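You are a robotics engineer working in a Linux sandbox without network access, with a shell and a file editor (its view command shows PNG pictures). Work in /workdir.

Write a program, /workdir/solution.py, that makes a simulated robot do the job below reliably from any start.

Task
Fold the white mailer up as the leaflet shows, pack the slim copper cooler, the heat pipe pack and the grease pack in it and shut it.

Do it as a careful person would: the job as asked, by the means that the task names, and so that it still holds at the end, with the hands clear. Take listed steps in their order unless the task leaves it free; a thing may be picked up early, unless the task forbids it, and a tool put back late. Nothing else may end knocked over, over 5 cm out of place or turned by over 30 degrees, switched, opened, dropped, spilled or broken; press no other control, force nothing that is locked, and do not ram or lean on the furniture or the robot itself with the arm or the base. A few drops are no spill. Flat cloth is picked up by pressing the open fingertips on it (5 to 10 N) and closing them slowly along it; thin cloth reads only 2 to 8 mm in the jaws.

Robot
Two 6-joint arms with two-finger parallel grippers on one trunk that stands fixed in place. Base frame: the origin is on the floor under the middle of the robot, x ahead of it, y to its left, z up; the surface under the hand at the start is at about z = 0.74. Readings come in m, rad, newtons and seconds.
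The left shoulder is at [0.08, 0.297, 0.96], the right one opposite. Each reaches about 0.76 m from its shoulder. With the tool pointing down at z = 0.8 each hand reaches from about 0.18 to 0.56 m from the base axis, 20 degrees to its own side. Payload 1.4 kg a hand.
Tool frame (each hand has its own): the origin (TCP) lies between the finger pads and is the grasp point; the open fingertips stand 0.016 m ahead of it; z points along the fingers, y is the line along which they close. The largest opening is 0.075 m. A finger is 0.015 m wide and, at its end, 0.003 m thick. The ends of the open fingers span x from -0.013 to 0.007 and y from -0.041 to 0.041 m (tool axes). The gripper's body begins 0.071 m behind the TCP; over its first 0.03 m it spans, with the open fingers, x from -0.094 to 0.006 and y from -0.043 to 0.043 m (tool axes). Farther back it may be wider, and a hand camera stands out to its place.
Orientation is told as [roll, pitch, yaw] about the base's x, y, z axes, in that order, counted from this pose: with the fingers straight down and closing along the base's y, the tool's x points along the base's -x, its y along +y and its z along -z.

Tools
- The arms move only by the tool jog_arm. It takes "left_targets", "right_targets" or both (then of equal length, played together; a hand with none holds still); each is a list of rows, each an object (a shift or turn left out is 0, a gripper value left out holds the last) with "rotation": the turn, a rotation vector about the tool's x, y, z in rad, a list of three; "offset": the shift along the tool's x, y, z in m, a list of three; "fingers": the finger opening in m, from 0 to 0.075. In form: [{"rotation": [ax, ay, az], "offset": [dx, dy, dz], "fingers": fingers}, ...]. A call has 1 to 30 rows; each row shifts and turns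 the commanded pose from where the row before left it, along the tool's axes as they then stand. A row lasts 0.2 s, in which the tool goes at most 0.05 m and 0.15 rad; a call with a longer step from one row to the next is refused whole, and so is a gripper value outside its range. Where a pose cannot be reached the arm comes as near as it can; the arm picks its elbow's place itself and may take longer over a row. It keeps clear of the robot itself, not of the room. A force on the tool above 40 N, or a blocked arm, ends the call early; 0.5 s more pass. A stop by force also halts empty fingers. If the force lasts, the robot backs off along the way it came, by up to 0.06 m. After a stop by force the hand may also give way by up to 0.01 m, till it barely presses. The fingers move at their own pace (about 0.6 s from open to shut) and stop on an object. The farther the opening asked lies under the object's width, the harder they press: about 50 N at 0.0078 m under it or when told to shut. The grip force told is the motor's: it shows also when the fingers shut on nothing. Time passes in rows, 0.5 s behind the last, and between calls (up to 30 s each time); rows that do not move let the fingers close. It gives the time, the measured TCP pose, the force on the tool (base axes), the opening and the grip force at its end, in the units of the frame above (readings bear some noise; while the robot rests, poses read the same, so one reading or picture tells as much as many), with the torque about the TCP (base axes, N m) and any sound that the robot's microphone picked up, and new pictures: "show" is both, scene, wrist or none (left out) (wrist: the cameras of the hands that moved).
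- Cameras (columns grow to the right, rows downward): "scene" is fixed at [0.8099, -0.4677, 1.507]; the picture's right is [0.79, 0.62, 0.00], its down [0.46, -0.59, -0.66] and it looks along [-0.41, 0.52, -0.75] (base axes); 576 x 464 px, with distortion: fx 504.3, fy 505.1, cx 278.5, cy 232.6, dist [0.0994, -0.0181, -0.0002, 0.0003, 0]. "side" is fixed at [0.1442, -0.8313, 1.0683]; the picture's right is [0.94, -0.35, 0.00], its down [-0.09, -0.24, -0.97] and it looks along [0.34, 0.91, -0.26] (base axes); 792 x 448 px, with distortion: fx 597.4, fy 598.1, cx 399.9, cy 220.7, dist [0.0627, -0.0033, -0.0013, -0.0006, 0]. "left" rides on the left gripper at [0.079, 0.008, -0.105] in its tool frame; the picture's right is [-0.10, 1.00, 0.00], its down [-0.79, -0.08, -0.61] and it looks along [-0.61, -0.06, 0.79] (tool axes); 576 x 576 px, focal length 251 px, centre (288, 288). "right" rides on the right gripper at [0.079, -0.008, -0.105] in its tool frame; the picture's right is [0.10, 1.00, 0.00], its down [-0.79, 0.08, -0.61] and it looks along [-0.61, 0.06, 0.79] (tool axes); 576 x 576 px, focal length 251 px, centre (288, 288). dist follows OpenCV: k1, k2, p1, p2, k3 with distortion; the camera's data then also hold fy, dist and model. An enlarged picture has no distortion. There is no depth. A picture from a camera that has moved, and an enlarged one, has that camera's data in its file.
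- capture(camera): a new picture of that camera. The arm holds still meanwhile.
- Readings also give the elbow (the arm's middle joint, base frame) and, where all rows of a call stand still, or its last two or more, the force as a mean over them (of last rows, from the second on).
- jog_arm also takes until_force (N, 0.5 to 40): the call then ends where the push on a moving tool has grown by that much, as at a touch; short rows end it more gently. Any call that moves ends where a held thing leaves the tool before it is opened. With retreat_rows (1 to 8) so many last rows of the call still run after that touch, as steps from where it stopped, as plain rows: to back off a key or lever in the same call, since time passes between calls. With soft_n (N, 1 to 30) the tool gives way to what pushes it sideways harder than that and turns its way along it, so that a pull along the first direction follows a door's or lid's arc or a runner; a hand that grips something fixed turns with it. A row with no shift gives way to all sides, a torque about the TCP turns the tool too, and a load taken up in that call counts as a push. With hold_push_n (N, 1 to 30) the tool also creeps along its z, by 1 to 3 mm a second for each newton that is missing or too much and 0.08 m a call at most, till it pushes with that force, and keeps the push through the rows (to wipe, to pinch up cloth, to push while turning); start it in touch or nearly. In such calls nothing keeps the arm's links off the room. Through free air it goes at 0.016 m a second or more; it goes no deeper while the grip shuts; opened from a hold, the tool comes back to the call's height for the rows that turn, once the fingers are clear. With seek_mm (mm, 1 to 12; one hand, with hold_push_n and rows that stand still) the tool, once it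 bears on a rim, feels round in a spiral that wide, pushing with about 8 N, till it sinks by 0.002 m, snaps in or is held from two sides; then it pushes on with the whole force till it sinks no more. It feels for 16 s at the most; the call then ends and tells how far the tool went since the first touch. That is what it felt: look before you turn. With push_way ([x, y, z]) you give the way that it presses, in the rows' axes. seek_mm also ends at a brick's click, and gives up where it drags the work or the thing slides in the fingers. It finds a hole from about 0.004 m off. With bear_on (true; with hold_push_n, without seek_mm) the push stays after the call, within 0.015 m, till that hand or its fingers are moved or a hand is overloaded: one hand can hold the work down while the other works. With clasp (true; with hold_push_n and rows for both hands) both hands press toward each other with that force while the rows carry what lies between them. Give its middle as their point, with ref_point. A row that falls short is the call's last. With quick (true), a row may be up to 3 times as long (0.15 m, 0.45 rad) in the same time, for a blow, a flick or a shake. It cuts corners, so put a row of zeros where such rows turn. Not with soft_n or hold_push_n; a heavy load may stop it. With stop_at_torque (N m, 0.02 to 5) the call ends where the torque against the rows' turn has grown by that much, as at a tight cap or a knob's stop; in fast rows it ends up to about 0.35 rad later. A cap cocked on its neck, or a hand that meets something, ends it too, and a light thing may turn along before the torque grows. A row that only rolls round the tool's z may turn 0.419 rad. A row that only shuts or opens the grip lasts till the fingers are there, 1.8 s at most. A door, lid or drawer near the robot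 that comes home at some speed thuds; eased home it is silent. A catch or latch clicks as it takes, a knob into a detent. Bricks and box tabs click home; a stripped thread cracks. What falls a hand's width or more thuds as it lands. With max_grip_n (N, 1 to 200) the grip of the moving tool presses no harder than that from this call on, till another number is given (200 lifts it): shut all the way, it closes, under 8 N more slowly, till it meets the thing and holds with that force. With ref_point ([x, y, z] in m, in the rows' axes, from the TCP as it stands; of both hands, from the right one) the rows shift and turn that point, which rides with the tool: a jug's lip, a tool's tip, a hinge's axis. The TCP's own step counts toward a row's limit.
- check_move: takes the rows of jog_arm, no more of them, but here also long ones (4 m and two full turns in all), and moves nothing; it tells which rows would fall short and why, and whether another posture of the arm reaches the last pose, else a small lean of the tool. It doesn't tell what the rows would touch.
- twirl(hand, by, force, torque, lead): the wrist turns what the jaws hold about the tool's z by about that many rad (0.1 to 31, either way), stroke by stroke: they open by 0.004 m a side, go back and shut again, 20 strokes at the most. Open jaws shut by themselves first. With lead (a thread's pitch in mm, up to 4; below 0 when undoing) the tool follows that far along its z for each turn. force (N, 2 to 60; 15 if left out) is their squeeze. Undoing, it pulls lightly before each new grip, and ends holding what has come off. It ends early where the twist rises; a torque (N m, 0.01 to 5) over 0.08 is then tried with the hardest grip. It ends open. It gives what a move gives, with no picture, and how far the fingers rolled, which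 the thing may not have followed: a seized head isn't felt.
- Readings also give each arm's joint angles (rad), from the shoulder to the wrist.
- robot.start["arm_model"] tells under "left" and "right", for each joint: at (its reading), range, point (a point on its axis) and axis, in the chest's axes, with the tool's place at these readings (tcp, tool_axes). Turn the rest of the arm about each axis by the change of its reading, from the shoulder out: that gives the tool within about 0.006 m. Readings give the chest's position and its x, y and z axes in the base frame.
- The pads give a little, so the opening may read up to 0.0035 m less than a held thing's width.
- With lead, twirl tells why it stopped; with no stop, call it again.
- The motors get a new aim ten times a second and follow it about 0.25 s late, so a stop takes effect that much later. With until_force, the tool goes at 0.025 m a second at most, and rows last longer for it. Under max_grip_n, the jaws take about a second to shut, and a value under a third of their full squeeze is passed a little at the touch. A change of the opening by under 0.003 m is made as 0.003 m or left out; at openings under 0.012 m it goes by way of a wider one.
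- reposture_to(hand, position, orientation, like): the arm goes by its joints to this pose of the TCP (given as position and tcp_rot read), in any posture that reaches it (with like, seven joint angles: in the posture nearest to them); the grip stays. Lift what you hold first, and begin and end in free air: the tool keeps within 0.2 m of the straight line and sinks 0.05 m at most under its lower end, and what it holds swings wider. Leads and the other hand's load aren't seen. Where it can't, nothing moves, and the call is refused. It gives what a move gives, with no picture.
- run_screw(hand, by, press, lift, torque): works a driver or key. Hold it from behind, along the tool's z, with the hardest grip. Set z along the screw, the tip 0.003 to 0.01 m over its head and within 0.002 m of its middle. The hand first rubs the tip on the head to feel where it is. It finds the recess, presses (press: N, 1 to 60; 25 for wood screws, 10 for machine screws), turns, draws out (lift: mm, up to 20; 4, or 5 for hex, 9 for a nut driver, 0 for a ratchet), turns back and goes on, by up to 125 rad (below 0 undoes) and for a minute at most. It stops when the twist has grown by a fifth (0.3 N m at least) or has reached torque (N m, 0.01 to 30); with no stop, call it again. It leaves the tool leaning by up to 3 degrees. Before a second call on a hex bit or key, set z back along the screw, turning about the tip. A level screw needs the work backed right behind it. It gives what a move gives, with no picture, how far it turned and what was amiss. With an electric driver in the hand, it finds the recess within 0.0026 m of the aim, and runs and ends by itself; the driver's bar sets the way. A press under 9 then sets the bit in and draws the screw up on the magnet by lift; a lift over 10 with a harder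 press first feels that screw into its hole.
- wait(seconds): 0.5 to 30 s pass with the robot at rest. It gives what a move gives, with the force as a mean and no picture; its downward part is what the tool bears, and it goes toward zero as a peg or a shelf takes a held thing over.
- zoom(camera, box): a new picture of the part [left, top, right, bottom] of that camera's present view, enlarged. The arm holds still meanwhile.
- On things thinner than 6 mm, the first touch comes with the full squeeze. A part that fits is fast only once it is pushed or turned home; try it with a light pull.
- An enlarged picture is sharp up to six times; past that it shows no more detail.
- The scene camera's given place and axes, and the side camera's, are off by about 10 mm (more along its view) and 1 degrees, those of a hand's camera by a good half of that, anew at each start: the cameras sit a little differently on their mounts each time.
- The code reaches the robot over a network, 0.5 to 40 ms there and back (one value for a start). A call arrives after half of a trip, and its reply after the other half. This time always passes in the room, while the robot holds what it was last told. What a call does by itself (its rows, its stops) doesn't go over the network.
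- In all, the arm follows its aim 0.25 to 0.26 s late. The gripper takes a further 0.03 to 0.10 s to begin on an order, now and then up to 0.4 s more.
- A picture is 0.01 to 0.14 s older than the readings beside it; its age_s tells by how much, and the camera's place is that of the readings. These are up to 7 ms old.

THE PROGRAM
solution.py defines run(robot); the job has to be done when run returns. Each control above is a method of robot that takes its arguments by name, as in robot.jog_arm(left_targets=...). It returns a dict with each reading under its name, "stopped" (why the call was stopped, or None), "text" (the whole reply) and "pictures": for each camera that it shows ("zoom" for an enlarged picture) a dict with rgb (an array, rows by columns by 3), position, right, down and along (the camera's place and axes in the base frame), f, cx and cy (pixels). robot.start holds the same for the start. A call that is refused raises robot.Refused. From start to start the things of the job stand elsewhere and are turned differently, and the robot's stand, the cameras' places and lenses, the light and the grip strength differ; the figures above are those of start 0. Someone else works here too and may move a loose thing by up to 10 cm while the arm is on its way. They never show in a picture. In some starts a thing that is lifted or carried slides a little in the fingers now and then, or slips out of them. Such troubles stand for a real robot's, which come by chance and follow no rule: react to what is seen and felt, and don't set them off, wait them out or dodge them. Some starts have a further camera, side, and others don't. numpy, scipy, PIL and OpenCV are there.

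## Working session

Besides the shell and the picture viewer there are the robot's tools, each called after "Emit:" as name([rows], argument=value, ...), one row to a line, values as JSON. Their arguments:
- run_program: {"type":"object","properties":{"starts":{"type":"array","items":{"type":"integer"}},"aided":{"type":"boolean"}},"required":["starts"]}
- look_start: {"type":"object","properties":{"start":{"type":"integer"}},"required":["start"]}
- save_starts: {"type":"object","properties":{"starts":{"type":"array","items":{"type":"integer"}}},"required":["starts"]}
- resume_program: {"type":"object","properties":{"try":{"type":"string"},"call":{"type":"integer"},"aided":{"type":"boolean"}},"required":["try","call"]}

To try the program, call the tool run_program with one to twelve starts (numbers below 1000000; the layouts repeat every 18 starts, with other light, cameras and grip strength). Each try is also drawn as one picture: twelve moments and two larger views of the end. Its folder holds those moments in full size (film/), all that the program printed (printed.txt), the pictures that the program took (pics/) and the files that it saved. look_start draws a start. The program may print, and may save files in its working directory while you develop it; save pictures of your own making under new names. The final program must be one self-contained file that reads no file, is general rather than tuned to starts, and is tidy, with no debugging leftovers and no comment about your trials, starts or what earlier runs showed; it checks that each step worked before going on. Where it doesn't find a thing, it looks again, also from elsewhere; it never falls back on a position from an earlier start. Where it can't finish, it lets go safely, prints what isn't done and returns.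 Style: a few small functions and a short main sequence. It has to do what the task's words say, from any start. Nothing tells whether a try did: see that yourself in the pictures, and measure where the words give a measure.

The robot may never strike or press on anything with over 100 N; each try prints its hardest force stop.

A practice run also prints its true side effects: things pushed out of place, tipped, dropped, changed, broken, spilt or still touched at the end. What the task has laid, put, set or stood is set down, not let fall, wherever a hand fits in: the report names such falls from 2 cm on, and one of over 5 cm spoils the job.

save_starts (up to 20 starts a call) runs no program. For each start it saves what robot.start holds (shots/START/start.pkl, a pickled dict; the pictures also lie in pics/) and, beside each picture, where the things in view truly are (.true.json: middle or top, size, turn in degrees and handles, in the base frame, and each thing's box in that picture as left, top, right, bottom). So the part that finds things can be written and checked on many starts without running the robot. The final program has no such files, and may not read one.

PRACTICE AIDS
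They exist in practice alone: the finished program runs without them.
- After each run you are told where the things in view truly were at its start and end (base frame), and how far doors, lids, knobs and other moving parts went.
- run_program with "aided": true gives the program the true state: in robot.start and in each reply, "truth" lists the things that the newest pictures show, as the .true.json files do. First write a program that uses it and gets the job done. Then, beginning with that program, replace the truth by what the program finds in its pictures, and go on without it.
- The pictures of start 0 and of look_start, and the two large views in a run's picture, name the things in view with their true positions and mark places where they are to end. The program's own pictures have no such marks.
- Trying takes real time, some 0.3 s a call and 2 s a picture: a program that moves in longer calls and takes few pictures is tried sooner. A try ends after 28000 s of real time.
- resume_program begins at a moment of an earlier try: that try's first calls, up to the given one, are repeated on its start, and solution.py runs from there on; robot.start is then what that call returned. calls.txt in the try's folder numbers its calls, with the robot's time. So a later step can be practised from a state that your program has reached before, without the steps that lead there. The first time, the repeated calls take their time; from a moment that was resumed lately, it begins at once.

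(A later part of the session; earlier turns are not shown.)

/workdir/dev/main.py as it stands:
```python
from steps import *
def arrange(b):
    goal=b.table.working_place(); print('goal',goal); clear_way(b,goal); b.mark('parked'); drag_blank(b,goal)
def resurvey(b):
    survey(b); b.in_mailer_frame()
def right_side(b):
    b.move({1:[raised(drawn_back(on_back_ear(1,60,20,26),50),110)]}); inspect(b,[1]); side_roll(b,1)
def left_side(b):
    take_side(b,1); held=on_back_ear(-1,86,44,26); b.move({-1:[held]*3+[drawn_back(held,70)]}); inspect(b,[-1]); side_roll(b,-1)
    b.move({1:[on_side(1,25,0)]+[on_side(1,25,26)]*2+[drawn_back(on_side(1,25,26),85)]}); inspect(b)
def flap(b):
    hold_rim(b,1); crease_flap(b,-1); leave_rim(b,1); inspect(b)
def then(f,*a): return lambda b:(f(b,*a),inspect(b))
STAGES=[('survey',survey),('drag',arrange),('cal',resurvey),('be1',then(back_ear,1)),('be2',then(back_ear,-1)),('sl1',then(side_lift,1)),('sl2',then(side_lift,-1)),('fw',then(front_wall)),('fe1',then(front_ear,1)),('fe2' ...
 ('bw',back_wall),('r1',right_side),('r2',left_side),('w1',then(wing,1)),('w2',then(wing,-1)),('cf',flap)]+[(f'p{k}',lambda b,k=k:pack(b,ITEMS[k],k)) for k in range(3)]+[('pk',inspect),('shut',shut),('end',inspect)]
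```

```bash
cd /workdir; cat solution.py; wc -l dev/*.py; cat dev/core.py
```

```text
import sys; sys.path.insert(0,'/workdir/dev')
from dv import *
from main import *
def run(robot):
    b=begin(robot,'080_start2:r2'); b.spying='side'; b.verbose=True
    go(b,STAGES,'w1')
    20 dev/an_cal.py
    40 dev/an_cal2.py
    39 dev/an_cal3.py
    45 dev/blank.py
    31 dev/cal4.py
   192 dev/core.py
   119 dev/ctl.py
   121 dev/devh.py
    84 dev/dv.py
     6 dev/fk.py
    35 dev/geo.py
    17 dev/gshape.py
    20 dev/house.py
    25 dev/items.py
   146 dev/job.py
    31 dev/kin.py
    52 dev/lib0.py
    15 dev/main.py
    11 dev/mont.py
    46 dev/plan.py
    16 dev/rect.py
   147 dev/see.py
   179 dev/steps.py
    10 dev/stiff.py
     4 dev/survey0.py
    39 dev/t_cal.py
    12 dev/t_cmp.py
     7 dev/t_e.py
    11 dev/t_it.py
    13 dev/t_it2.py
     9 dev/t_map.py
    12 dev/t_plan.py
     5 dev/t_prep.py
    10 dev/t_tip.py
    15 dev/top.py
    21 dev/top2.py
  1605 total
import numpy as np, cv2
from collections import namedtuple
from scipy.spatial.transform import Rotation
X,Y,UP=np.eye(3)
HANDS=(1,-1)
FROM_BASE=np.array([-Y,X,UP])
def from_base(p): return np.array(p)@FROM_BASE.T*1e3-740*UP
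def unit(v):
    v=np.array(v,float); return v/np.linalg.norm(v)
def turn(v):
    return cv2.Rodrigues(np.array(v,float))[0]
def turn_of(R):
    return Rotation.from_matrix(R).as_rotvec()
def sin(a): return np.sin(np.radians(a))
def cos(a): return np.cos(np.radians(a))

# ---------------------------------------------------------------- mailer
Panel=namedtuple('Panel','parent hinge out outline')
def make_panels():
    whole=lambda half:half+[(-x,y) for x,y in half[::-1] if x]
    ear=[(90,59.5),(139,59.5),(142.7,63),(142.7,105.7),(117.5,119.7),(90,122)]
    panels={'base':Panel(None,(0,0),(0,1),whole([(93.3,-56.5),(93.3,56.5)])),
        'front':Panel('base',(0,-56.5),(0,-1),whole([(90.5,-56.5),(90.5,-124),(10.5,-124),(9.1,-118.7),(5.3,-114.9),(0,-113.5)])),
        'back':Panel('base',(0,56.5),(0,1),whole([(90.5,56.5),(90.5,124.5)])),
        'lid':Panel('back',(0,124.5),(0,1),whole([(82.7,124.5),(82.7,234)])),
        'flap':Panel('lid',(0,234),(0,1),whole([(77.7,234),(77.7,274),(75,284.5),(67.3,292.3),(56.7,295.3)]))}
    for s in(1,-1):
        for name,parent,x,outline in(('front ear','front',90,[(x,-y) for x,y in ear]),('back ear','back',90,ear),
            ('outer','base',93.3,[(93.3,-57.8),(161.3,-57.8),(161.3,57.8),(93.3,57.8)]),
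            ('top',('outer',s),161.3,[(161.3,-53.7),(168.2,-53.5),(168.2,53.5),(161.3,53.7)]),
            ('inner',('top',s),168.2,[(168.2,-53.5),(234.5,-50.5),(234.5,-40),(238,-38),(238,-21),(234.5,-19),(234.5,19),(238,21),(238,38),(234.5,40),(234.5,50.5),(168.2,53.5)]),
            ('wing','lid',82,[(82,125.5),(91,128),(101,133),(111.5,141),(124,153),(141,173),(141,206.5),(82.7,227)])):
            panels[name,s]=Panel(parent,(s*x,0),(s,0),[(s*u,v) for u,v in outline])
    return panels
PANELS=make_panels()
def panel_frames(angles):
    frames={'base':(np.eye(3),np.zeros(3))}
    for name,p in PANELS.items():
        if p.parent:
            R,t=frames[p.parent]; h=np.r_[p.hinge,1.5]; Q=turn(np.radians(angles[name])*np.array([p.out[1],-p.out[0],0]))
            frames[name]=R@Q,t+R@(h-Q@h)
    return frames

# ---------------------------------------------------------------- arms
JOINTS=[0,1,3,4,5,6]
PLAY=np.radians([0.35,1.3,0.9,1.2,1.1,1.0])
STIFFNESS=np.array([80,70,70,23,16.5,20])*1e3
Pose=namedtuple('Pose','point axes grip finger force',defaults=(0,0,np.zeros(3)))
def axes(wrist,camera):
    z=-unit(wrist); x=unit(np.array(camera,float)-z*(z@camera)); return np.stack([x,np.cross(z,x),z],1)
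def tip_of(pose):
    return np.array([1,pose.finger,16.])
class Arm:
    def __init__(s,name,start):
        m=start['arm_model'][name]; chest=np.array([0,0,0.96]); s.name=name
        s.at=np.array(m['at'])[JOINTS]; s.limits=np.array(m['range'])[JOINTS]+np.radians([[3,-3]]*3+[[7,-7],[5,-5],[4,-4]])
        s.points=from_base(np.array(m['point'])[JOINTS]+chest); s.axes=np.array([FROM_BASE@unit(a) for a in np.array(m['axis'])[JOINTS]])
        s.tcp=from_base(m['tcp']+chest); s.tool=FROM_BASE@Rotation.from_matrix(np.array(m['tool_axes']).T).as_matrix()
        s.error=np.zeros(17); s.read(start); s.rebase(); s.grip=s.width
        c=start['pictures'][name]; p,R=s.chain(s.q)[:2]
        s.mount=R.T@(from_base(c['position'])-p),Rotation.from_matrix(R.T@FROM_BASE@np.stack([c['right'],c['down'],c['along']],1)).as_matrix()
    def camera(s):
        return s.mount[0]+s.error[11:14],s.mount[1]@turn(s.error[14:17])
    def read(s,r):
        s.q=np.array(r[s.name+'_joint angles'])[JOINTS]; s.width=r[s.name+'_grip_width']*1e3
        s.force=FROM_BASE@r[s.name+'_ft_force']; s.moment=FROM_BASE@r[s.name+'_moment']; s.squeeze=r[s.name+'_finger_force']
    def rebase(s):
        s.aim=s.q.copy(); s.goal=s.q.copy(); s.side=np.zeros(6); s.bend=np.zeros(6); s.push=np.zeros(3)
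    def chain(s,q):
        R=np.eye(3); t=np.zeros(3); P=[]; A=[]
        for p,a,d in zip(s.points,s.axes,q-s.at):
            P.append(R@p+t); A.append(R@a); Q=turn(a*d); t=t+R@(p-Q@p); R=R@Q
        return R@s.tcp+t,R@s.tool,np.array(P),np.array(A)
    def true(s,q=None,e=None):
        q=s.q if q is None else q; e=s.error if e is None else e
        p,R,P,A=s.chain(q); sag=7.5e-5*(A*np.cross(p+R@[-44,0,-90]-P,-UP)).sum(1)*[0,0,0,1,1,0]
        p,R=s.chain(q+e[:6]+sag)[:2]; B=turn([e[9],e[10],0])
        return B@(p-s.points[0])+s.points[0]+e[6:9],B@R
    def solve(s,p,R,q):
        for _ in range(40):
            pp,RR=s.true(q); e=np.r_[p-pp,150*turn_of(R@RR.T)]
            if e@e<0.002: break
            _,_,P,A=s.chain(q); J=np.vstack([np.cross(A,pp-P).T,150*A.T])
            dq=J.T@np.linalg.solve(J@J.T+20*np.eye(6),e)
            q=np.clip(q+dq*min(1,0.4/abs(dq).max()),*s.limits.T)
        return q,np.linalg.norm(e)
    def levers(s,q,tip):
        p,R,P,A=s.chain(q); return np.cross(A,p+R@tip-P)
    def posture(s,p,R):
        d=p-200*R[:,2]-s.points[0]; best=None
        for roll in(0,1.5,-1.5):
            q,miss=s.solve(p,R,np.array([np.arctan2(-d[0],d[1]),0.24,1.4,1.0,1.57,roll]))
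            if best is None or miss<best[1]: best=q,miss
            if miss<0.5: break
        return best
    def rows(s,path):
        """Rows that lead the joints through the path, each aimed past its dead band."""
        rows=[]; p0,R0=s.chain(s.aim)[:2]
        for q,bend,grip in path:
            s.side=np.clip(s.side+(q+bend-s.goal-s.bend)/0.003,-1,1); s.goal,s.bend=q,bend; s.aim=q+bend+PLAY*s.side
            p,R=s.chain(s.aim)[:2]; rows.append((R0.T@(p-p0)/1e3,turn_of(R0.T@R),grip)); p0,R0=p,R
        return rows
    def correction(s):
        error=s.goal-s.q; lead=s.aim-s.q; p0,R0=s.chain(s.aim)[:2]
        s.aim=np.where(abs(error)<0.0015,s.q+0.7*lead,np.where(error*lead>0,s.aim+error,s.goal+0.85*PLAY*np.sign(error)))
        p,R=s.chain(s.aim)[:2]
        return [(R0.T@(p-p0)/1e3,turn_of(R0.T@R),None)]

class Trouble(Exception): pass

class Hands:
    """Moves the two arms (keys 1: right, -1: left) through poses given in the mailer's frame, in mm."""
    def __init__(s,robot,start):
        s.robot=robot; s.arm={1:Arm('right',start),-1:Arm('left',start)}; s.place=np.zeros(3); s.heard=''
    def wait(s,seconds):
        s.take(s.robot.wait(seconds=seconds))
    def frame(s):
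        return turn([0,0,s.place[2]]),np.r_[s.place[:2],0]
    def tip(s,h,finger=0):
        M,o=s.frame(); p,R=s.arm[h].true(); return M.T@(p+R@[1,finger,16]-o)
    def take(s,reply):
        for a in s.arm.values(): a.read(reply)
        s.reply=reply; s.heard+=str(reply.get('heard') or ''); return reply
    def send(s,rows,**options):
        parts=[max(1,*[int(np.ceil(max(np.linalg.norm(o)/0.048,np.linalg.norm(r)/0.145))) for o,r,_ in step]) for step in zip(*rows.values())]
        calls={}
        for h,steps in rows.items():
            out=calls[s.arm[h].name+'_targets']=[]
            for (o,r,grip),n in zip(steps,parts):
                for i in range(n):
                    out.append({'offset':(turn(r*i/n).T@o/n).tolist(),'rotation':(r/n).tolist()})
                    if grip is not None and grip!=s.arm[h].grip: out[-1]['fingers']=grip/1e3; s.arm[h].grip=grip
        for i in range(0,sum(parts),30):
            chunk={k:v[i:i+30] for k,v in calls.items()}
            text=s.robot.check_move(**chunk)['text']
            if 'every row' not in text: raise Trouble(text[:200])
            if s.take(s.robot.jog_arm(**chunk,**options))['stopped']:
                print('   STOPPED',s.reply['stopped'])
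                for h in rows: s.arm[h].rebase()
                return False
        return True
    def play(s,paths,settle,**options):
        n=max(map(len,paths.values()))+1; paths={h:path+path[-1:]*(n-len(path)) for h,path in paths.items()}
        while not s.send({h:s.arm[h].rows(path) for h,path in paths.items()},**options):
            if 'left the tool' not in s.reply['stopped']: raise Trouble(s.reply['stopped'])
            done=np.argmin(sum(np.linalg.norm([q-s.arm[h].q for q,_,_ in path],axis=1) for h,path in paths.items()))
            paths={h:path[min(done+1,len(path)-1):] for h,path in paths.items()}
        for _ in range(settle):
            if any(np.linalg.norm(s.arm[h].true()[0]-s.arm[h].true(s.arm[h].goal)[0])>0.8 for h in paths):
                s.send({h:s.arm[h].correction() for h in paths})
    def target(s,pose):
        M,o=s.frame(); R=M@pose.axes; return o+M@np.array(pose.point,float)-R@tip_of(pose),R
    def line(s,h,poses,step):
        a=s.arm[h]; q=a.goal; p0,R0=a.true(q); path=[]
        for pose in poses:
            p1,R1=s.target(pose); tip=tip_of(pose); f0,a.push=a.push,s.frame()[0]@pose.force
            t0,t1=p0+R0@tip,p1+R1@tip; d=turn_of(R0.T@R1)
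            n=max(1,int(np.ceil(max(np.linalg.norm(t1-t0)/step,np.linalg.norm(a.push-f0)/6,np.linalg.norm(d)/min(0.12,step/150)))))
            for i in range(1,n+1):
                R=R0@turn(d*i/n); q,miss=a.solve(t0+(t1-t0)*i/n-R@tip,R,q)
                path.append((q,a.levers(q,tip)@(f0+(a.push-f0)*i/n)/STIFFNESS,pose.grip))
            if miss>1: print('   UNREACHABLE',h,np.round(pose.point),round(miss,1),np.degrees(q).round())
            p0,R0=p1,R1
        return path
    def move(s,poses,step=20,settle=0,**options):
        """Straight lines of the fingertip; poses maps each moving hand to a list."""
        return s.play({h:s.line(h,p,step) for h,p in poses.items()},settle,**options)
    def swing(s,poses,settle=0):
        """Free-air travel, linear in the joints."""
        paths={}
        for h,stops in poses.items():
            a=s.arm[h]; q0=a.goal; paths[h]=[]
            for pose in stops:
                q1,miss=a.posture(*s.target(pose))
                if miss>1: print('   UNREACHABLE',h,np.round(pose.point),round(miss,1),np.degrees(q1).round())
                (p0,R0),(p1,R1)=a.true(q0),a.true(q1)
                n=1+int(max(np.linalg.norm(p1-p0)/38,np.linalg.norm(turn_of(R0.T@R1))/0.125,abs(q1-q0).max()/0.13))
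                paths[h]+=[(q0+(q1-q0)*i/n,np.zeros(6),pose.grip) for i in range(1,n+1)]; q0=q1; a.push=np.zeros(3)
        return s.play(paths,settle)
    def lacking(s,h,pose,loose):
        """The further force that would bring the fingertip to its place, but for the loose direction."""
        a=s.arm[h]; keep=np.eye(3)-np.outer(loose,loose); J=a.levers(a.q,tip_of(pose))@s.frame()[0]@keep
        return np.linalg.solve(J.T@(J/STIFFNESS[:,None])+1.5*np.eye(3),keep@(pose.point-s.tip(h,pose.finger)))
    def track(s,stages,step=10,gain=0.9,after=None,loose=np.zeros(3)):
        """Moves through stages of poses under load, making up for what the soft joints give."""
        extra={h:np.zeros(3) for h in(1,-1)}
        for stage in stages:
            s.move({h:[p._replace(force=p.force+extra[h]) for p in poses] for h,poses in stage.items()},step)
            for h,poses in stage.items(): extra[h]=np.clip(extra[h]+gain*s.lacking(h,poses[-1],UP if poses[-1].force[2]<-PRESS else loose),-8,8)
            if after: after(extra)
        return extra
PRESS=7.9
```

```bash
cd /workdir; cat dev/see.py
```

```text
from core import *
NAMES=list(PANELS)
def panel_map():
    ids=np.full((440,490),-1,np.int32)
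    for i,p in enumerate(PANELS.values()): cv2.fillPoly(ids,[np.round(np.array(p.outline)+[245,135]).astype(np.int32)],i)
    return ids
def edge_points():
    out=[]
    for i,p in enumerate(PANELS.values()):
        for a,b in zip(np.array(p.outline),np.roll(p.outline,-1,0)):
            n=int(np.linalg.norm(b-a)/7)
            out+=[[i,*(a+(b-a)*(k+.5)/n),0,*unit(b-a),0] for k in range(n)]
    out=np.array(out); return out[:,0].astype(int),out[:,1:4],out[:,4:]
PANEL_MAP=panel_map(); EDGE_PANEL,EDGE_POINT,EDGE_WAY=edge_points()
def sample(image,uv):
    uv=uv.astype('f4'); shape=uv.shape[:-1]; uv=uv.reshape(len(uv),-1,2)
    return cv2.remap(image,uv,None,cv2.INTER_LINEAR).reshape(shape+image.shape[2:])
class Mailer:
    def __init__(s): s.place=np.array([0,400,0.]); s.angles=np.zeros(len(NAMES))
    def __getitem__(s,n): return s.angles[NAMES.index(n)]
    def __setitem__(s,n,a): s.angles[NAMES.index(n)]=a
    def frame(s): return turn([0,0,s.place[2]]),np.r_[s.place[:2],0]
    def panels(s):
        M,o=s.frame(); R,t=zip(*panel_frames(s).values()); return M@np.array(R),np.array(t)@M.T+o
    def hit(s,eye,rays):
        """Which of the rays from the eye meet a panel."""
        met=np.zeros(rays.shape[:-1],bool)
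        for i,(R,t) in enumerate(zip(*s.panels())):
            e,d=(eye-t)@R,rays@R; k=(3*(e[2]>1.5)-e[2])/(d[...,2]+1e-12)
            u,v=[np.clip(e[j]+k*d[...,j]+o,0,n).astype(int) for j,o,n in((0,245.5,489),(1,135.5,439))]
            met|=(k>0)&(PANEL_MAP[v,u]==i)
        return met
class View:
    def __init__(s,arm,picture):
        s.arm,s.q,s.slip=arm,arm.q,np.zeros(6); s.f=picture['f']; s.centre=np.array([picture['cx'],picture['cy']])-.5
        s.rgb=cv2.GaussianBlur(picture['rgb'].astype('f4'),(0,0),.6); s.pale=s.rgb.min(2)
        log=np.log(cv2.GaussianBlur(s.rgb,(0,0),.8)+4); hue=log[...,[0,2]]-log[...,1:2]; green=-hue.mean(2); lit=s.rgb.max(2)>55
        mat=lit&(green>.07); mat=np.median(hue[mat],0) if mat.mean()>.02 else np.array([-.25,-.1]); level=s.level=-mat.mean()
        s.card=(np.clip((.012+.42*level-green)/(.2*level),-1,1)*lit).astype('f4'); s.hue=(hue-mat).astype('f4')
        s.open=np.ones(lit.shape,'f4'); s.open[235:]=cv2.erode((cv2.blur(s.rgb.max(2),(5,5))>75).astype('f4'),np.ones((5,5)))[235:]; s.open[400:]=0
    def pose(s):
        p,R=s.arm.true(s.q); c,C=s.arm.camera(); return p+R@c+s.slip[:3],R@C@turn(s.slip[3:])
    def pixels(s,points,pose=None):
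        eye,C=pose or s.pose(); d=(points-eye)@C; return s.centre+s.f*d[...,:2]/np.maximum(d[...,2:],1e-3)
    def rays(s,uv):
        eye,C=s.pose(); return eye,np.concatenate([(uv-s.centre)/s.f,np.ones(uv.shape[:-1]+(1,))],-1)@C.T
    def outline(s,mailer,reach):
        """Pairs the model's silhouette with card-to-mat edges within reach; gives the function for what is left between them."""
        R,t=[a[EDGE_PANEL] for a in mailer.panels()]; flat=EDGE_POINT+3*UP*(np.einsum('ni,ni->n',s.pose()[0]-t,R[:,:,2])>1.5)[:,None]
        P=np.einsum('nij,nj->ni',R,flat)+t; uv=s.pixels(P); n=(s.pixels(P+np.einsum('nij,nj->ni',R,EDGE_WAY))-uv)[:,::-1]*[1,-1]
        n/=np.linalg.norm(n,axis=1)[:,None]+1e-9
        far=reach/2+5; met=mailer.hit(*s.rays(uv[:,None]+np.array([-far,-3,3,far])[:,None]*n[:,None])); n[met[:,2]]*=-1
        free=(met[:,1]&~met[:,2]&~met[:,3])|(met[:,2]&~met[:,1]&~met[:,0])
        free&=(abs(uv-s.centre)<s.centre-5).all(1)
        steps=np.arange(-reach-3,reach+3.1,.5); line=uv[:,None]+steps[:,None]*n[:,None]; pale,card=sample(s.pale,line),sample(s.card,line)
        drop=pale[:,4:-8]-pale[:,8:-4]; score=drop*(card[:,:-12]>0)*(card[:,12:]<0); i=np.arange(len(uv)); k=np.clip(score.argmax(1),1,drop.shape[1]-2)
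        a,b,c=drop[i,k-1],drop[i,k],drop[i,k+1]; off=steps[k+6]+.5*np.clip(.5*(a-c)/np.minimum(a-2*b+c,-1e-6),-1,1)
        ok=free&(score[i,k]>12); seen,n,flat,ids=(uv+off[:,None]*n)[ok],n[ok],flat[ok],EDGE_PANEL[ok]
        s.debug=uv[free],seen,ids
        def miss():
            R,t=mailer.panels(); return ((s.pixels(np.einsum('nij,nj->ni',R[ids],flat)+t[ids])-seen)*n).sum(1)
        return miss
def descend(terms,free):
    """One robust Gauss-Newton step. terms: (misses, their scale, arrays they depend on); free: (array, expected, spread)."""
    knobs=[(a,i,mean[i],spread[i]) for a,mean,spread in free for i in np.flatnonzero(spread)]
    H=np.eye(len(knobs)); g=np.array([(a[i]-mean)/spread for a,i,mean,spread in knobs])
    for miss,scale,limit,arrays in terms:
        r=miss(); J=np.zeros((len(r),len(knobs)))
        for j,(a,i,_,spread) in enumerate(knobs):
            if any(a is b for b in arrays): a[i]+=spread*1e-4; J[:,j]=(miss()-r)*1e4; a[i]-=spread*1e-4
        w=1/(1+(r/limit)**2)**2/scale**2; H+=J.T*w@J; g+=J.T*w@r
    for (a,i,_,spread),d in zip(knobs,np.linalg.solve(H,g)): a[i]-=d*spread
    return H,knobs
ERROR_SPREAD=np.r_[np.radians([1,1,1,4,2,2]),15,15,15,.01,.01,8,8,8,.02,.02,.02]
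SLIP_SPREAD=np.r_[[.7]*3,[.003]*3]
def fit(mailer,views,reaches,spread=np.zeros(len(NAMES)),tips={}):
    free=[(mailer.place,mailer.place.copy(),[30,30,.2]),(mailer.angles,mailer.angles.copy(),spread)]
    free+=[(a.error,np.zeros(17),ERROR_SPREAD) for a in tips]+[(v.slip,np.zeros(6),SLIP_SPREAD) for v in views]
    for reach in reaches:
        terms=[(v.outline(mailer,reach),max(1,reach/3),max(1.5,reach/2),[mailer.place,mailer.angles,v.arm.error,v.slip]) for v in views]
        for _ in range(2): H=descend(terms+[(miss,.2,30,[a.error]) for a,miss in tips.items()],free)
    return [t[0]() for t in terms],H
TIPS=np.array([[5.5,-39,15.5],[5.5,39,15.5]])
def fingertips(views):
    """Finds the open fingertips, which stay put from picture to picture; gives the function for their miss in pixels."""
    v=views[0]; still=np.percentile([w.rgb.mean(2) for w in views],90,axis=0).astype('f4'); found=[]
    for u in v.pixels(TIPS,v.arm.mount).astype(int)-40:
        big=cv2.resize(still[u[1]:u[1]+90,u[0]:u[0]+80],None,fx=8,fy=8,interpolation=cv2.INTER_CUBIC)
        _,blobs,stats,_=cv2.connectedComponentsWithStats((big<(np.median(big[:320])+np.percentile(big,2))/2).astype('u1'))
        rows,cols=np.nonzero(blobs==1+stats[1:,4].argmax()); top=rows.min()
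        found.append(u+np.array([cols[rows<top+12].mean()+.5,top])/8-.5)
    return lambda:(v.pixels(TIPS,v.arm.camera())-found).ravel()
def wrapped(a):
    return (a+np.pi)%(2*np.pi)-np.pi
CELL=4
GRID=np.stack(np.meshgrid(np.arange(-660,660,CELL),np.arange(0,900,CELL),[0],indexing='ij'),-1)[:,:,0].astype(float)
def search(mailer,views,turns):
    """Coarse search of the whole table for the mailer's present shape, turned by each of the angles."""
    n=78; span=np.arange(-n,n+1)*CELL; M,o=mailer.frame(); near=o+np.stack(np.meshgrid(span,span,[0],indexing='ij'),-1)[:,:,0]; pairs=[]; best=(-1e9,)
    for v in views:
        eye=v.pose()[0]; inside=mailer.hit(eye,near-eye).astype('f4'); ring=cv2.dilate(inside,np.ones((15,15)))-inside
        pairs.append((sample(v.card,v.pixels(GRID)),inside/inside.sum()-ring/ring.sum()))
    for a in turns:
        spin=cv2.getRotationMatrix2D((n,n),a,1)
        score=sum(cv2.filter2D(seen,-1,cv2.warpAffine(shape,spin,shape.shape),borderType=cv2.BORDER_CONSTANT) for seen,shape in pairs)
        best=max(best,(score.max(),a,*GRID[np.unravel_index(score.argmax(),score.shape)][:2]))
    mailer.place[:]=best[2],best[3],wrapped(mailer.place[2]+np.radians(best[1])); return best[0]/len(views)

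def scan(mailer,views,table,choices):
    """Tries each choice of angles and keeps the one whose silhouette best fills the card seen against the mat."""
    uv=np.stack(np.meshgrid(np.arange(2,576,5.),np.arange(2,400,5.)),-1); evidence=[]
    for v in views:
        eye,rays=v.rays(uv); floor=eye+rays*eye[2]/np.maximum(-rays[...,2:],1e-3); card=sample(v.card,uv)*sample(v.open,uv)
        evidence.append((eye,rays,np.where(table.is_bare(floor),card,np.minimum(card,0))))
    scores=[]
    for choice in choices:
        for name,angle in choice.items(): mailer[name]=angle
        scores.append(sum(card[mailer.hit(eye,rays)].sum() for eye,rays,card in evidence))
    for name,angle in choices[np.argmax(scores)].items(): mailer[name]=angle
    return np.array(scores)
def grid(centre,half,cell,z):
    return np.stack(np.meshgrid(*[c+np.arange(-n,n+cell/2,cell) for c,n in zip(centre,half)],[z],indexing='ij'),-1)[:,:,0]
def from_above(views,feature,points,depth=0):
    """A feature of the pictures, laid on level points and averaged over the views that show each; near and steep ones count most."""
    total=weight=0
    for v in views:
        image=feature(v); d=v.pose()[0]-points; uv=v.pixels(points); w=sample(v.open,uv)*(d[...,2]/(d*d).sum(-1)*300)**3
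        total=total+w*np.minimum(sample(image,uv),sample(image,v.pixels(points-depth*UP))); weight=weight+w
    return (total/(weight+1e-7)).astype('f4')
Item=namedtuple('Item','name size label tint')
ITEMS=[Item('slim copper cooler',(80,50),None,lambda r,b:(r-b-.35)/.35),Item('heat pipe pack',(120,36),(96,29),lambda r,b:(b-.22)/.2),Item('grease pack',(100,28),(76,22),lambda r,b:(-r-b-.15)/.2)]
def oblong(size,angle,cell):
    u=np.arange(-70,70+cell/2,cell); x,y=np.meshgrid(u,u,indexing='ij'); a,b=x*cos(angle)+y*sin(angle),y*cos(angle)-x*sin(angle)
    return (np.clip((size[0]/2-abs(a))/cell+.5,0,1)*np.clip((size[1]/2-abs(b))/cell+.5,0,1)).astype('f4')
def find_item(item,views,centre=(0,470),half=(600,250)):
    """Score, middle (base frame) and direction of the oblong whose inside and border best have the item's colours."""
    tint=lambda v:np.clip(item.tint(v.hue[...,0],v.hue[...,1]),0,1); pale=lambda v:np.maximum(v.card,0); angles=range(0,180,10)
    for cell in(3.5,1):
        points=grid(centre,np.add(half,70),cell,16); best=(-1,)
        if item.label: inside,border,sizes=from_above(views,lambda v:pale(v)*(1-tint(v)),points),from_above(views,tint,points),(item.label,item.size)
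        else: inside=from_above(views,lambda v:np.maximum(tint(v),.5*pale(v)),points-2*UP,13); border=1-inside; sizes=item.size,np.add(item.size,16)
        for a in angles:
            core,whole=[oblong(size,a,cell) for size in sizes]
            score=cv2.matchTemplate(inside,core/core.sum(),cv2.TM_CCORR)*cv2.matchTemplate(border,(whole-core)/(whole-core).sum(),cv2.TM_CCORR)
            i,j=np.add(np.unravel_index(score.argmax(),score.shape),len(core)//2); best=max(best,(score.max(),a,*points[i,j,:2]))
        centre,half,angles=best[2:],(7,7),best[1]+np.arange(-9,10,1.5)
    return best[0],np.array([*centre,np.radians(best[1])])
```

```bash
cd /workdir; cat dev/plan.py dev/job.py
```

```text
from see import *
def posed(points,place):
    return points@turn([0,0,place[2]]).T+[*place[:2],0]
def item_outline(item,place):
    box=[(a,b,0) for a in np.linspace(-.5,.5,13) for b in(-.5,0,.5)]
    return posed(np.array(box)*[*item.size,0],place)
def gap(a,b):
    return np.linalg.norm(a[:,None,:2]-b[:,:2],axis=2).min()
def cells(points):
    return np.clip(np.round((points[...,:2]-GRID[0,0,:2])/CELL).astype(int),0,np.array(GRID.shape[:2])-1)
class Table:
    """The table's near edge, and the room between its side edges and the things that stand on it."""
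    def __init__(s,views,mailer,found):
        card=from_above(views,lambda v:v.card,GRID); eye=1e5*UP
        loose=cv2.dilate(mailer.hit(eye,GRID-eye).astype('u1'),np.ones((5,5)))
        for item,place in found.items(): cv2.polylines(loose,[cells(item_outline(item,place))[:,::-1].astype(np.int32)],True,1,16)
        strip=(loose==0)&(abs(GRID[...,0])<330)
        s.edge=GRID[0,np.argmax(((card<-.6)&strip).sum(0)>.65*strip.sum(0)),1]-CELL
        blocked=cv2.morphologyEx(((card>0)&(loose==0)&(GRID[...,1]>s.edge+70)).astype('u1'),cv2.MORPH_OPEN,np.ones((9,9)))
        s.free=cv2.distanceTransform(1-blocked,cv2.DIST_L2,5)*CELL
    def room(s,points):
        return s.free[tuple(cells(points).T)].min()
    def is_bare(s,points):
        return (s.free[tuple(np.moveaxis(cells(points),-1,0))]>8)&(points[...,1]>s.edge+8)&(abs(points[...,:2]-[0,400])<[520,400]).all(-1)
    def working_place(s):
        def cost(y):
            return abs(y-364)+9*(max(0,s.edge+76-y)+max(0,8-s.room(posed(EDGE_POINT,[0,y,0])))+max(0,14-abs(y-126-s.edge)))
        return np.array([0.,min(range(334,402,2),key=cost),0])
MIDDLE=np.array([0,45.,0])
def about(middle,angle):
    return np.r_[(middle-posed(MIDDLE,[0,0,angle]))[:2],angle]
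def between(a,b,t):
    """The blank's place part way from a to b, turning about its middle."""
    return about(posed(MIDDLE,a)*(1-t)+posed(MIDDLE,b)*t,a[2]+t*wrapped(b[2]-a[2]))
def travel(a,b):
    return np.linalg.norm(posed(EDGE_POINT,a)-posed(EDGE_POINT,b),axis=1).max()
def sweep(stops):
    return np.vstack([posed(EDGE_POINT,between(a,b,t)) for a,b in zip(stops,stops[1:]) for t in np.linspace(0,1,2+int(travel(a,b)/12))[1:]])
def route(table,start,goal):
    """The places that the blank passes: it is turned at a spot where that keeps it off the leaflet."""
    if abs(wrapped(start[2]))<.15: return [start,goal]
    for back in range(0,70,5):
        spot=posed(MIDDLE,goal)-back*Y; turning=[about(spot,start[2]),about(spot,0)]
        if table.room(sweep(turning))>30 or spot[1]<table.edge+90: break
    direct=[start,turning[1]]
    return (direct if table.room(sweep(direct))>30 else [start]+turning)+[goal]
from plan import *
from itertools import permutations
def hand(out,camera,lean,tilt=0):
    """Tool axes: jaws across a crease, wrist tipped by tilt to the camera's side and then by lean outward."""
    return turn(np.radians(lean)*np.cross(UP,out))@axes(UP*cos(tilt)+camera*sin(tilt),camera)
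def raised(pose,z):
    return pose._replace(point=np.r_[pose.point[:2],z],force=np.zeros(3))
def look_pose(h,x,y,z,lean,tilt,roll):
    return Pose(np.array([h*x,y,z]),hand(h*X,-Y,lean,tilt)@turn([0,0,-h*np.radians(roll)]),75)
WIDE_LOOKS=[(130,290,240,0,2,0),(150,400,245,0,25,0),(380,420,230,10,25,0),(380,290,240,10,5,0)]
NEAR_LOOKS=[(240,350,100,0,0,0),(220,400,130,-15,15,0),(100,450,110,5,40,0),(150,400,90,40,10,0),(120,300,100,50,-10,0),(150,290,110,15,12,80),(130,390,150,25,25,90),(120,400,180,25,10,-40)]
CHECK_LOOKS=[(125,320,200,0,5,0),(200,350,150,25,10,85)]
LID_LOOKS=[(110,420,275,18,15,85),(230,350,170,30,10,85),(135,320,230,0,15,0)]
HULL=np.array([[85,0,-108],[-75,35,-80],[-75,-35,-80],[-44,0,-150],[-44,0,-220],[-15,30,-30],[-15,-30,-30]]); HULL_RADIUS=np.array([30,25,25,35,45,22,22])
class Job(Hands):
    def __init__(s,robot,start):
        super().__init__(robot,start); s.mailer=Mailer(); s.items={}; s.table=None
    def in_table_frame(s): s.place=np.zeros(3)
    def in_mailer_frame(s): s.place=s.mailer.place
    def look(s,hands=HANDS):
        s.wait(.5); return [View(s.arm[h],s.robot.capture(camera=s.arm[h].name)['pictures'][s.arm[h].name]) for h in hands]
    def here(s,h):
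        return Pose(s.tip(h),s.frame()[0].T@s.arm[h].true()[1],s.arm[h].grip)
    def tour(s,looks,hands=HANDS):
        frame=s.place; s.in_table_frame(); views=[]; low={h:[raised(s.here(h),105)] for h in hands if s.tip(h)[2]<90}
        if low: s.move(low,30)
        for look in looks: s.swing({h:[look_pose(h,*look)] for h in hands}); views+=s.look(hands)
        s.place=frame; return views
    def can_take(s,h,pose):
        """Whether the arm reaches the pose with the gripper clear of the robot's beam, the leaflet and what stands of the mailer."""
        p,R=s.target(pose); hull=HULL@R.T+p; Q,t=[a[EDGE_PANEL] for a in s.mailer.panels()]; card=np.einsum('nij,nj->ni',Q,EDGE_POINT)+t
        room=np.min([np.linalg.norm(np.maximum(hull[:,1:]-[172,110],0),axis=1),s.table.free[tuple(cells(hull).T)]+hull[:,2]/3,np.linalg.norm(hull[:,None]-card,axis=2).min(1)],0)
        return (room>HULL_RADIUS).all() and s.arm[h].posture(p,R)[1]<.5
def agreement(misses):
    return np.array([(abs(m)<1.5).mean() if len(m)>10 else 0 for m in misses])
def survey(b):
    """Finds the flat blank, and from its outline how the arms and their cameras truly stand."""
    for attempt in range(3):
        views=b.tour(WIDE_LOOKS+NEAR_LOOKS); wide=views[:8]; score=search(b.mailer,wide,range(0,360,6))
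        tips={a:fingertips([v for v in views if v.arm is a]) for a in b.arm.values()}
        fit(b.mailer,wide,(40,30,20,10),tips=tips); share=agreement(fit(b.mailer,views,(30,20,12,7,4,3),tips=tips)[0])
        print('survey',round(score,2),b.mailer.place*[1,1,57.3],np.sort(share)[:5]*100,np.median(share)); b.note('survey',views)
        if score>.5 and np.percentile(share,20)>.7: break
    else: raise Trouble('the mailer was not found')
    for item in ITEMS: score,b.items[item]=find_item(item,wide); print('  ',item.name,round(score*100),b.items[item]*[1,1,57.3])
    b.table=Table(wide,b.mailer,b.items); print('   edge',b.table.edge)
def locate_blank(b):
    views=b.tour(WIDE_LOOKS[:1]); score=search(b.mailer,views,range(0,360,6)); share=agreement(fit(b.mailer,views,(20,12,7,4))[0])
    print('blank',round(score,2),b.mailer.place*[1,1,57.3],share*100); b.note('blank',views)
def pressing(b,h,point):
    inward=(b.arm[h].points[0]-point)*[1,1,0]; lean=np.interp(np.linalg.norm(inward),[380,580],[5,38]); inward=unit(inward)
    return Pose(point,axes(UP*cos(lean)+inward*sin(lean),turn(h*1.05*UP)@inward))
def stroke(b,tracks,press):
    """Presses the shut fingertips on the first point of each track and draws what lies under them along it."""
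    poses={h:[pressing(b,h,p) for p in track] for h,track in tracks.items()}
    b.swing({h:[raised(p[0],70)] for h,p in poses.items()}); b.move({h:[raised(p[0],p[0].point[2]+7)] for h,p in poses.items()},settle=1)
    b.move({h:[p[0],p[0]._replace(force=-press*UP)] for h,p in poses.items()},8)
    b.move({h:[v._replace(force=press*(.5*unit(v.point-u.point+1e-6)-UP)) for u,v in zip(p,p[1:])] for h,p in poses.items()},8)
    ends={h:p[-1]._replace(point=np.r_[b.tip(h)[:2],p[-1].point[2]]) for h,p in poses.items()}
    b.move({h:[p._replace(force=-press*UP),p,raised(p,60)] for h,p in ends.items()},15)
PRESS_POINTS=[np.array([s*x,y,2.]) for s in HANDS for x,y in((205,0),(130,0),(115,-88),(115,88),(50,-92),(50,0),(55,130),(105,182),(50,200),(35,265))]
def press_tracks(b,places):
    """The widest pair of points on the blank that the two hands can follow through these places."""
    tracks=[np.array([posed(p,place) for place in places]) for p in PRESS_POINTS]
    tracks=[t for t in tracks if t[:,1].min()>max(b.table.edge+20,250)]
    usable={h:[t for t in tracks if (h*t[:,0]).min()>-70 and all(b.can_take(h,pressing(b,h,p)) for p in(t[0],t[-1],t[0]+70*UP,t[-1]+60*UP))] for h in HANDS}
    pairs=[(np.linalg.norm(r[0]-l[0])-.3*abs(r[:,1].mean()-380)-.3*abs(l[:,1].mean()-380),{1:r,-1:l}) for r in usable[1] for l in usable[-1] if (r-l)[:,0].min()>120 and np.linalg.norm(r[0]-l[0])>225]
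    return max(pairs,key=lambda p:p[0])[1] if pairs else None
def drag_blank(b,goal):
    for n in range(24):
        now=b.mailer.place.copy()
        if (abs(np.r_[(now-goal)[:2],wrapped(now[2])])<np.array([12,4,.035])*max(1,n/12)).all(): return
        aim=next(p for p in route(b.table,now,goal)[1:] if travel(now,p)>25 or p is goal)
        for length in(150,90,50):
            share=min(1.2,length/travel(now,aim)); tracks=press_tracks(b,[between(now,aim,t) for t in np.linspace(0,share,6)])
            if tracks: break
        else: raise Trouble('the mailer is out of reach')
        print('  aim',between(now,aim,share)*[1,1,57.3]); stroke(b,tracks,8); locate_blank(b)
    raise Trouble('the mailer would not slide into place')

def holding(place,lean,grip,z=0):
    u=turn([0,0,place[2]])@X; return Pose(np.r_[place[:2],3+lean/12+z],axes(UP*cos(lean)+u*sin(lean),u),grip)
def both_ways(place): return place,place+[0,0,np.pi]
def grasp(b,item,place):
    for lean in(20,30,12,38,45):
        for h in sorted(HANDS,key=lambda h:-h*place[0]):
            for p in both_ways(place):
                pose=holding(p,lean,min(75,item.size[1]+24))
                if h*place[0]>-60 and all(b.can_take(h,q) for q in(pose,raised(pose,80),pose._replace(point=pose.point+8*Y))): return h,lean,pose
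def rest(h): return Pose(np.array([h*270,340,150.]),hand(h*X,-Y,10,0),0)
def seek(b,item):
    """Looks the whole table over for the item."""
    score,b.items[item]=find_item(item,b.tour(WIDE_LOOKS)); print('  seek',item.name,round(score*100),b.items[item]*[1,1,57.3])
def pick(b,item):
    """Takes the item up; gives the hand and its lean."""
    for attempt in range(8):
        place=b.items[item]; plan=grasp(b,item,place)
        if not plan:
            h=1 if place[0]>0 else -1; top=np.r_[place[:2],15]; way=np.array([h*340,430,15])-top
            b.swing({-h:[rest(-h)]}); stroke(b,{h:[top+way*t*min(1,90/np.linalg.norm(way)) for t in(0,.1,.5,1)]},5); seek(b,item); continue
        h,lean,pose=plan
        if np.linalg.norm(b.tip(h)[:2]-pose.point[:2])>25 or b.tip(h)[2]>60:
            b.tour([]); b.swing({h:[raised(pose,110)],-h:[rest(-h)]})
        b.move({h:[raised(pose,30)]},settle=1); views=b.look([h]); score,seen=find_item(item,views,place[:2],(110,110)); b.note('pick',views)
        print('  pick',item.name,h,lean,round(score*100),seen*[1,1,57.3],(seen-place)*[1,1,57.3])
        if score<.25: seek(b,item); continue
        b.items[item]=seen
        if np.linalg.norm((seen-place)[:2])>5 or abs(wrapped(2*(seen-place)[2]))>.2: continue
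        pose=pose._replace(point=np.r_[seen[:2],pose.point[2]]); b.move({h:[pose]},10,settle=1); shut=pose._replace(grip=0)
        b.move({h:[shut]*6},max_grip_n=12); print('   width',b.arm[h].width)
        if holds(b,h,item): b.move({h:[raised(shut,80)]})
        if holds(b,h,item): return h,lean
        b.move({h:[b.here(h)._replace(grip=75)]*3+[raised(pose,80)._replace(grip=75)]},max_grip_n=200); seek(b,item)
    raise Trouble(f'the {item.name} could not be picked up')
def holds(b,h,item):
    return abs(b.arm[h].width-item.size[1]+1)<4
def set_down(b,h,item,pose,height):
    """Lowers the item onto the pose and lets go; tells whether it was still held."""
    z=pose.point[2]; b.track([{h:[raised(pose,u)]} for u in(height-10,z+25,z+8)],12); held=holds(b,h,item)
    if held: b.move({h:[raised(pose,z-4)]},12)
    free=pose._replace(grip=item.size[1]+12); b.move({h:[free]*3*held+[raised(free,height)]},25,max_grip_n=200); return held
def clear_way(b,goal):
    """Sets aside the items that the blank would run into, or that lie where the hands will work."""
    swept=sweep(route(b.table,b.mailer.place,goal))[::3]; start,end=posed(EDGE_POINT,b.mailer.place),posed(EDGE_POINT,goal)
    def in_the_way(item):
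        outline=item_outline(item,b.items[item]); return gap(outline,swept)<min(25,gap(outline,start)-3) or gap(outline,end)<40
    def spot_for(item,h,lean):
        for x,y,a in[(x,y,a) for x in(400,440,480,360) for y in(430,480,380,530,330) for a in(-90,-60,-120)]:
            place=np.array([h*x,y,np.radians(a)]); outline=item_outline(item,place); pose=holding(place,lean,0)
            others=[swept]+[item_outline(*other) for other in b.items.items() if other[0]!=item]
            if min(gap(outline,o) for o in others)>55 and b.table.room(outline)>40 and outline[:,1].min()>b.table.edge+30 and b.can_take(h,pose) and b.can_take(h,raised(pose,80)): return place,pose
        raise Trouble(f'no room to set the {item.name} aside')
    for item in ITEMS:
        for attempt in range(3):
            if in_the_way(item):
                h,lean=pick(b,item); place,pose=spot_for(item,h,lean); print('  park',item.name,place*[1,1,57.3])
                b.swing({h:[raised(pose,70)]}); b.items[item]=place
                if not set_down(b,h,item,pose,70): seek(b,item)
def pack(b,item,level):
    b.in_table_frame(); h,lean=pick(b,item); b.in_mailer_frame()
    put=holding(np.array([0,0,np.pi*(h<0)]),lean,0,3+16*level); gate=put._replace(point=np.array([h*220,-10,125]))
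    b.swing({h:[gate]}); b.move({h:[raised(put,110)]},30); held=set_down(b,h,item,put,110); b.move({h:[gate._replace(grip=b.arm[h].grip)]},30); print('  packed',held)
def inspect(b,hands=HANDS):
    views=b.tour(LID_LOOKS if b.mailer['outer',-1] >60 else CHECK_LOOKS,hands); before=b.mailer.place.copy()
    share=agreement(fit(b.mailer,views,(14,9,6,4,3),np.where(b.mailer.angles!=0,6,.7)*(np.arange(len(NAMES))>0))[0])
    print('inspect',(b.mailer.place-before)*[1,1,57.3],share*100); b.note('inspect',views)
```

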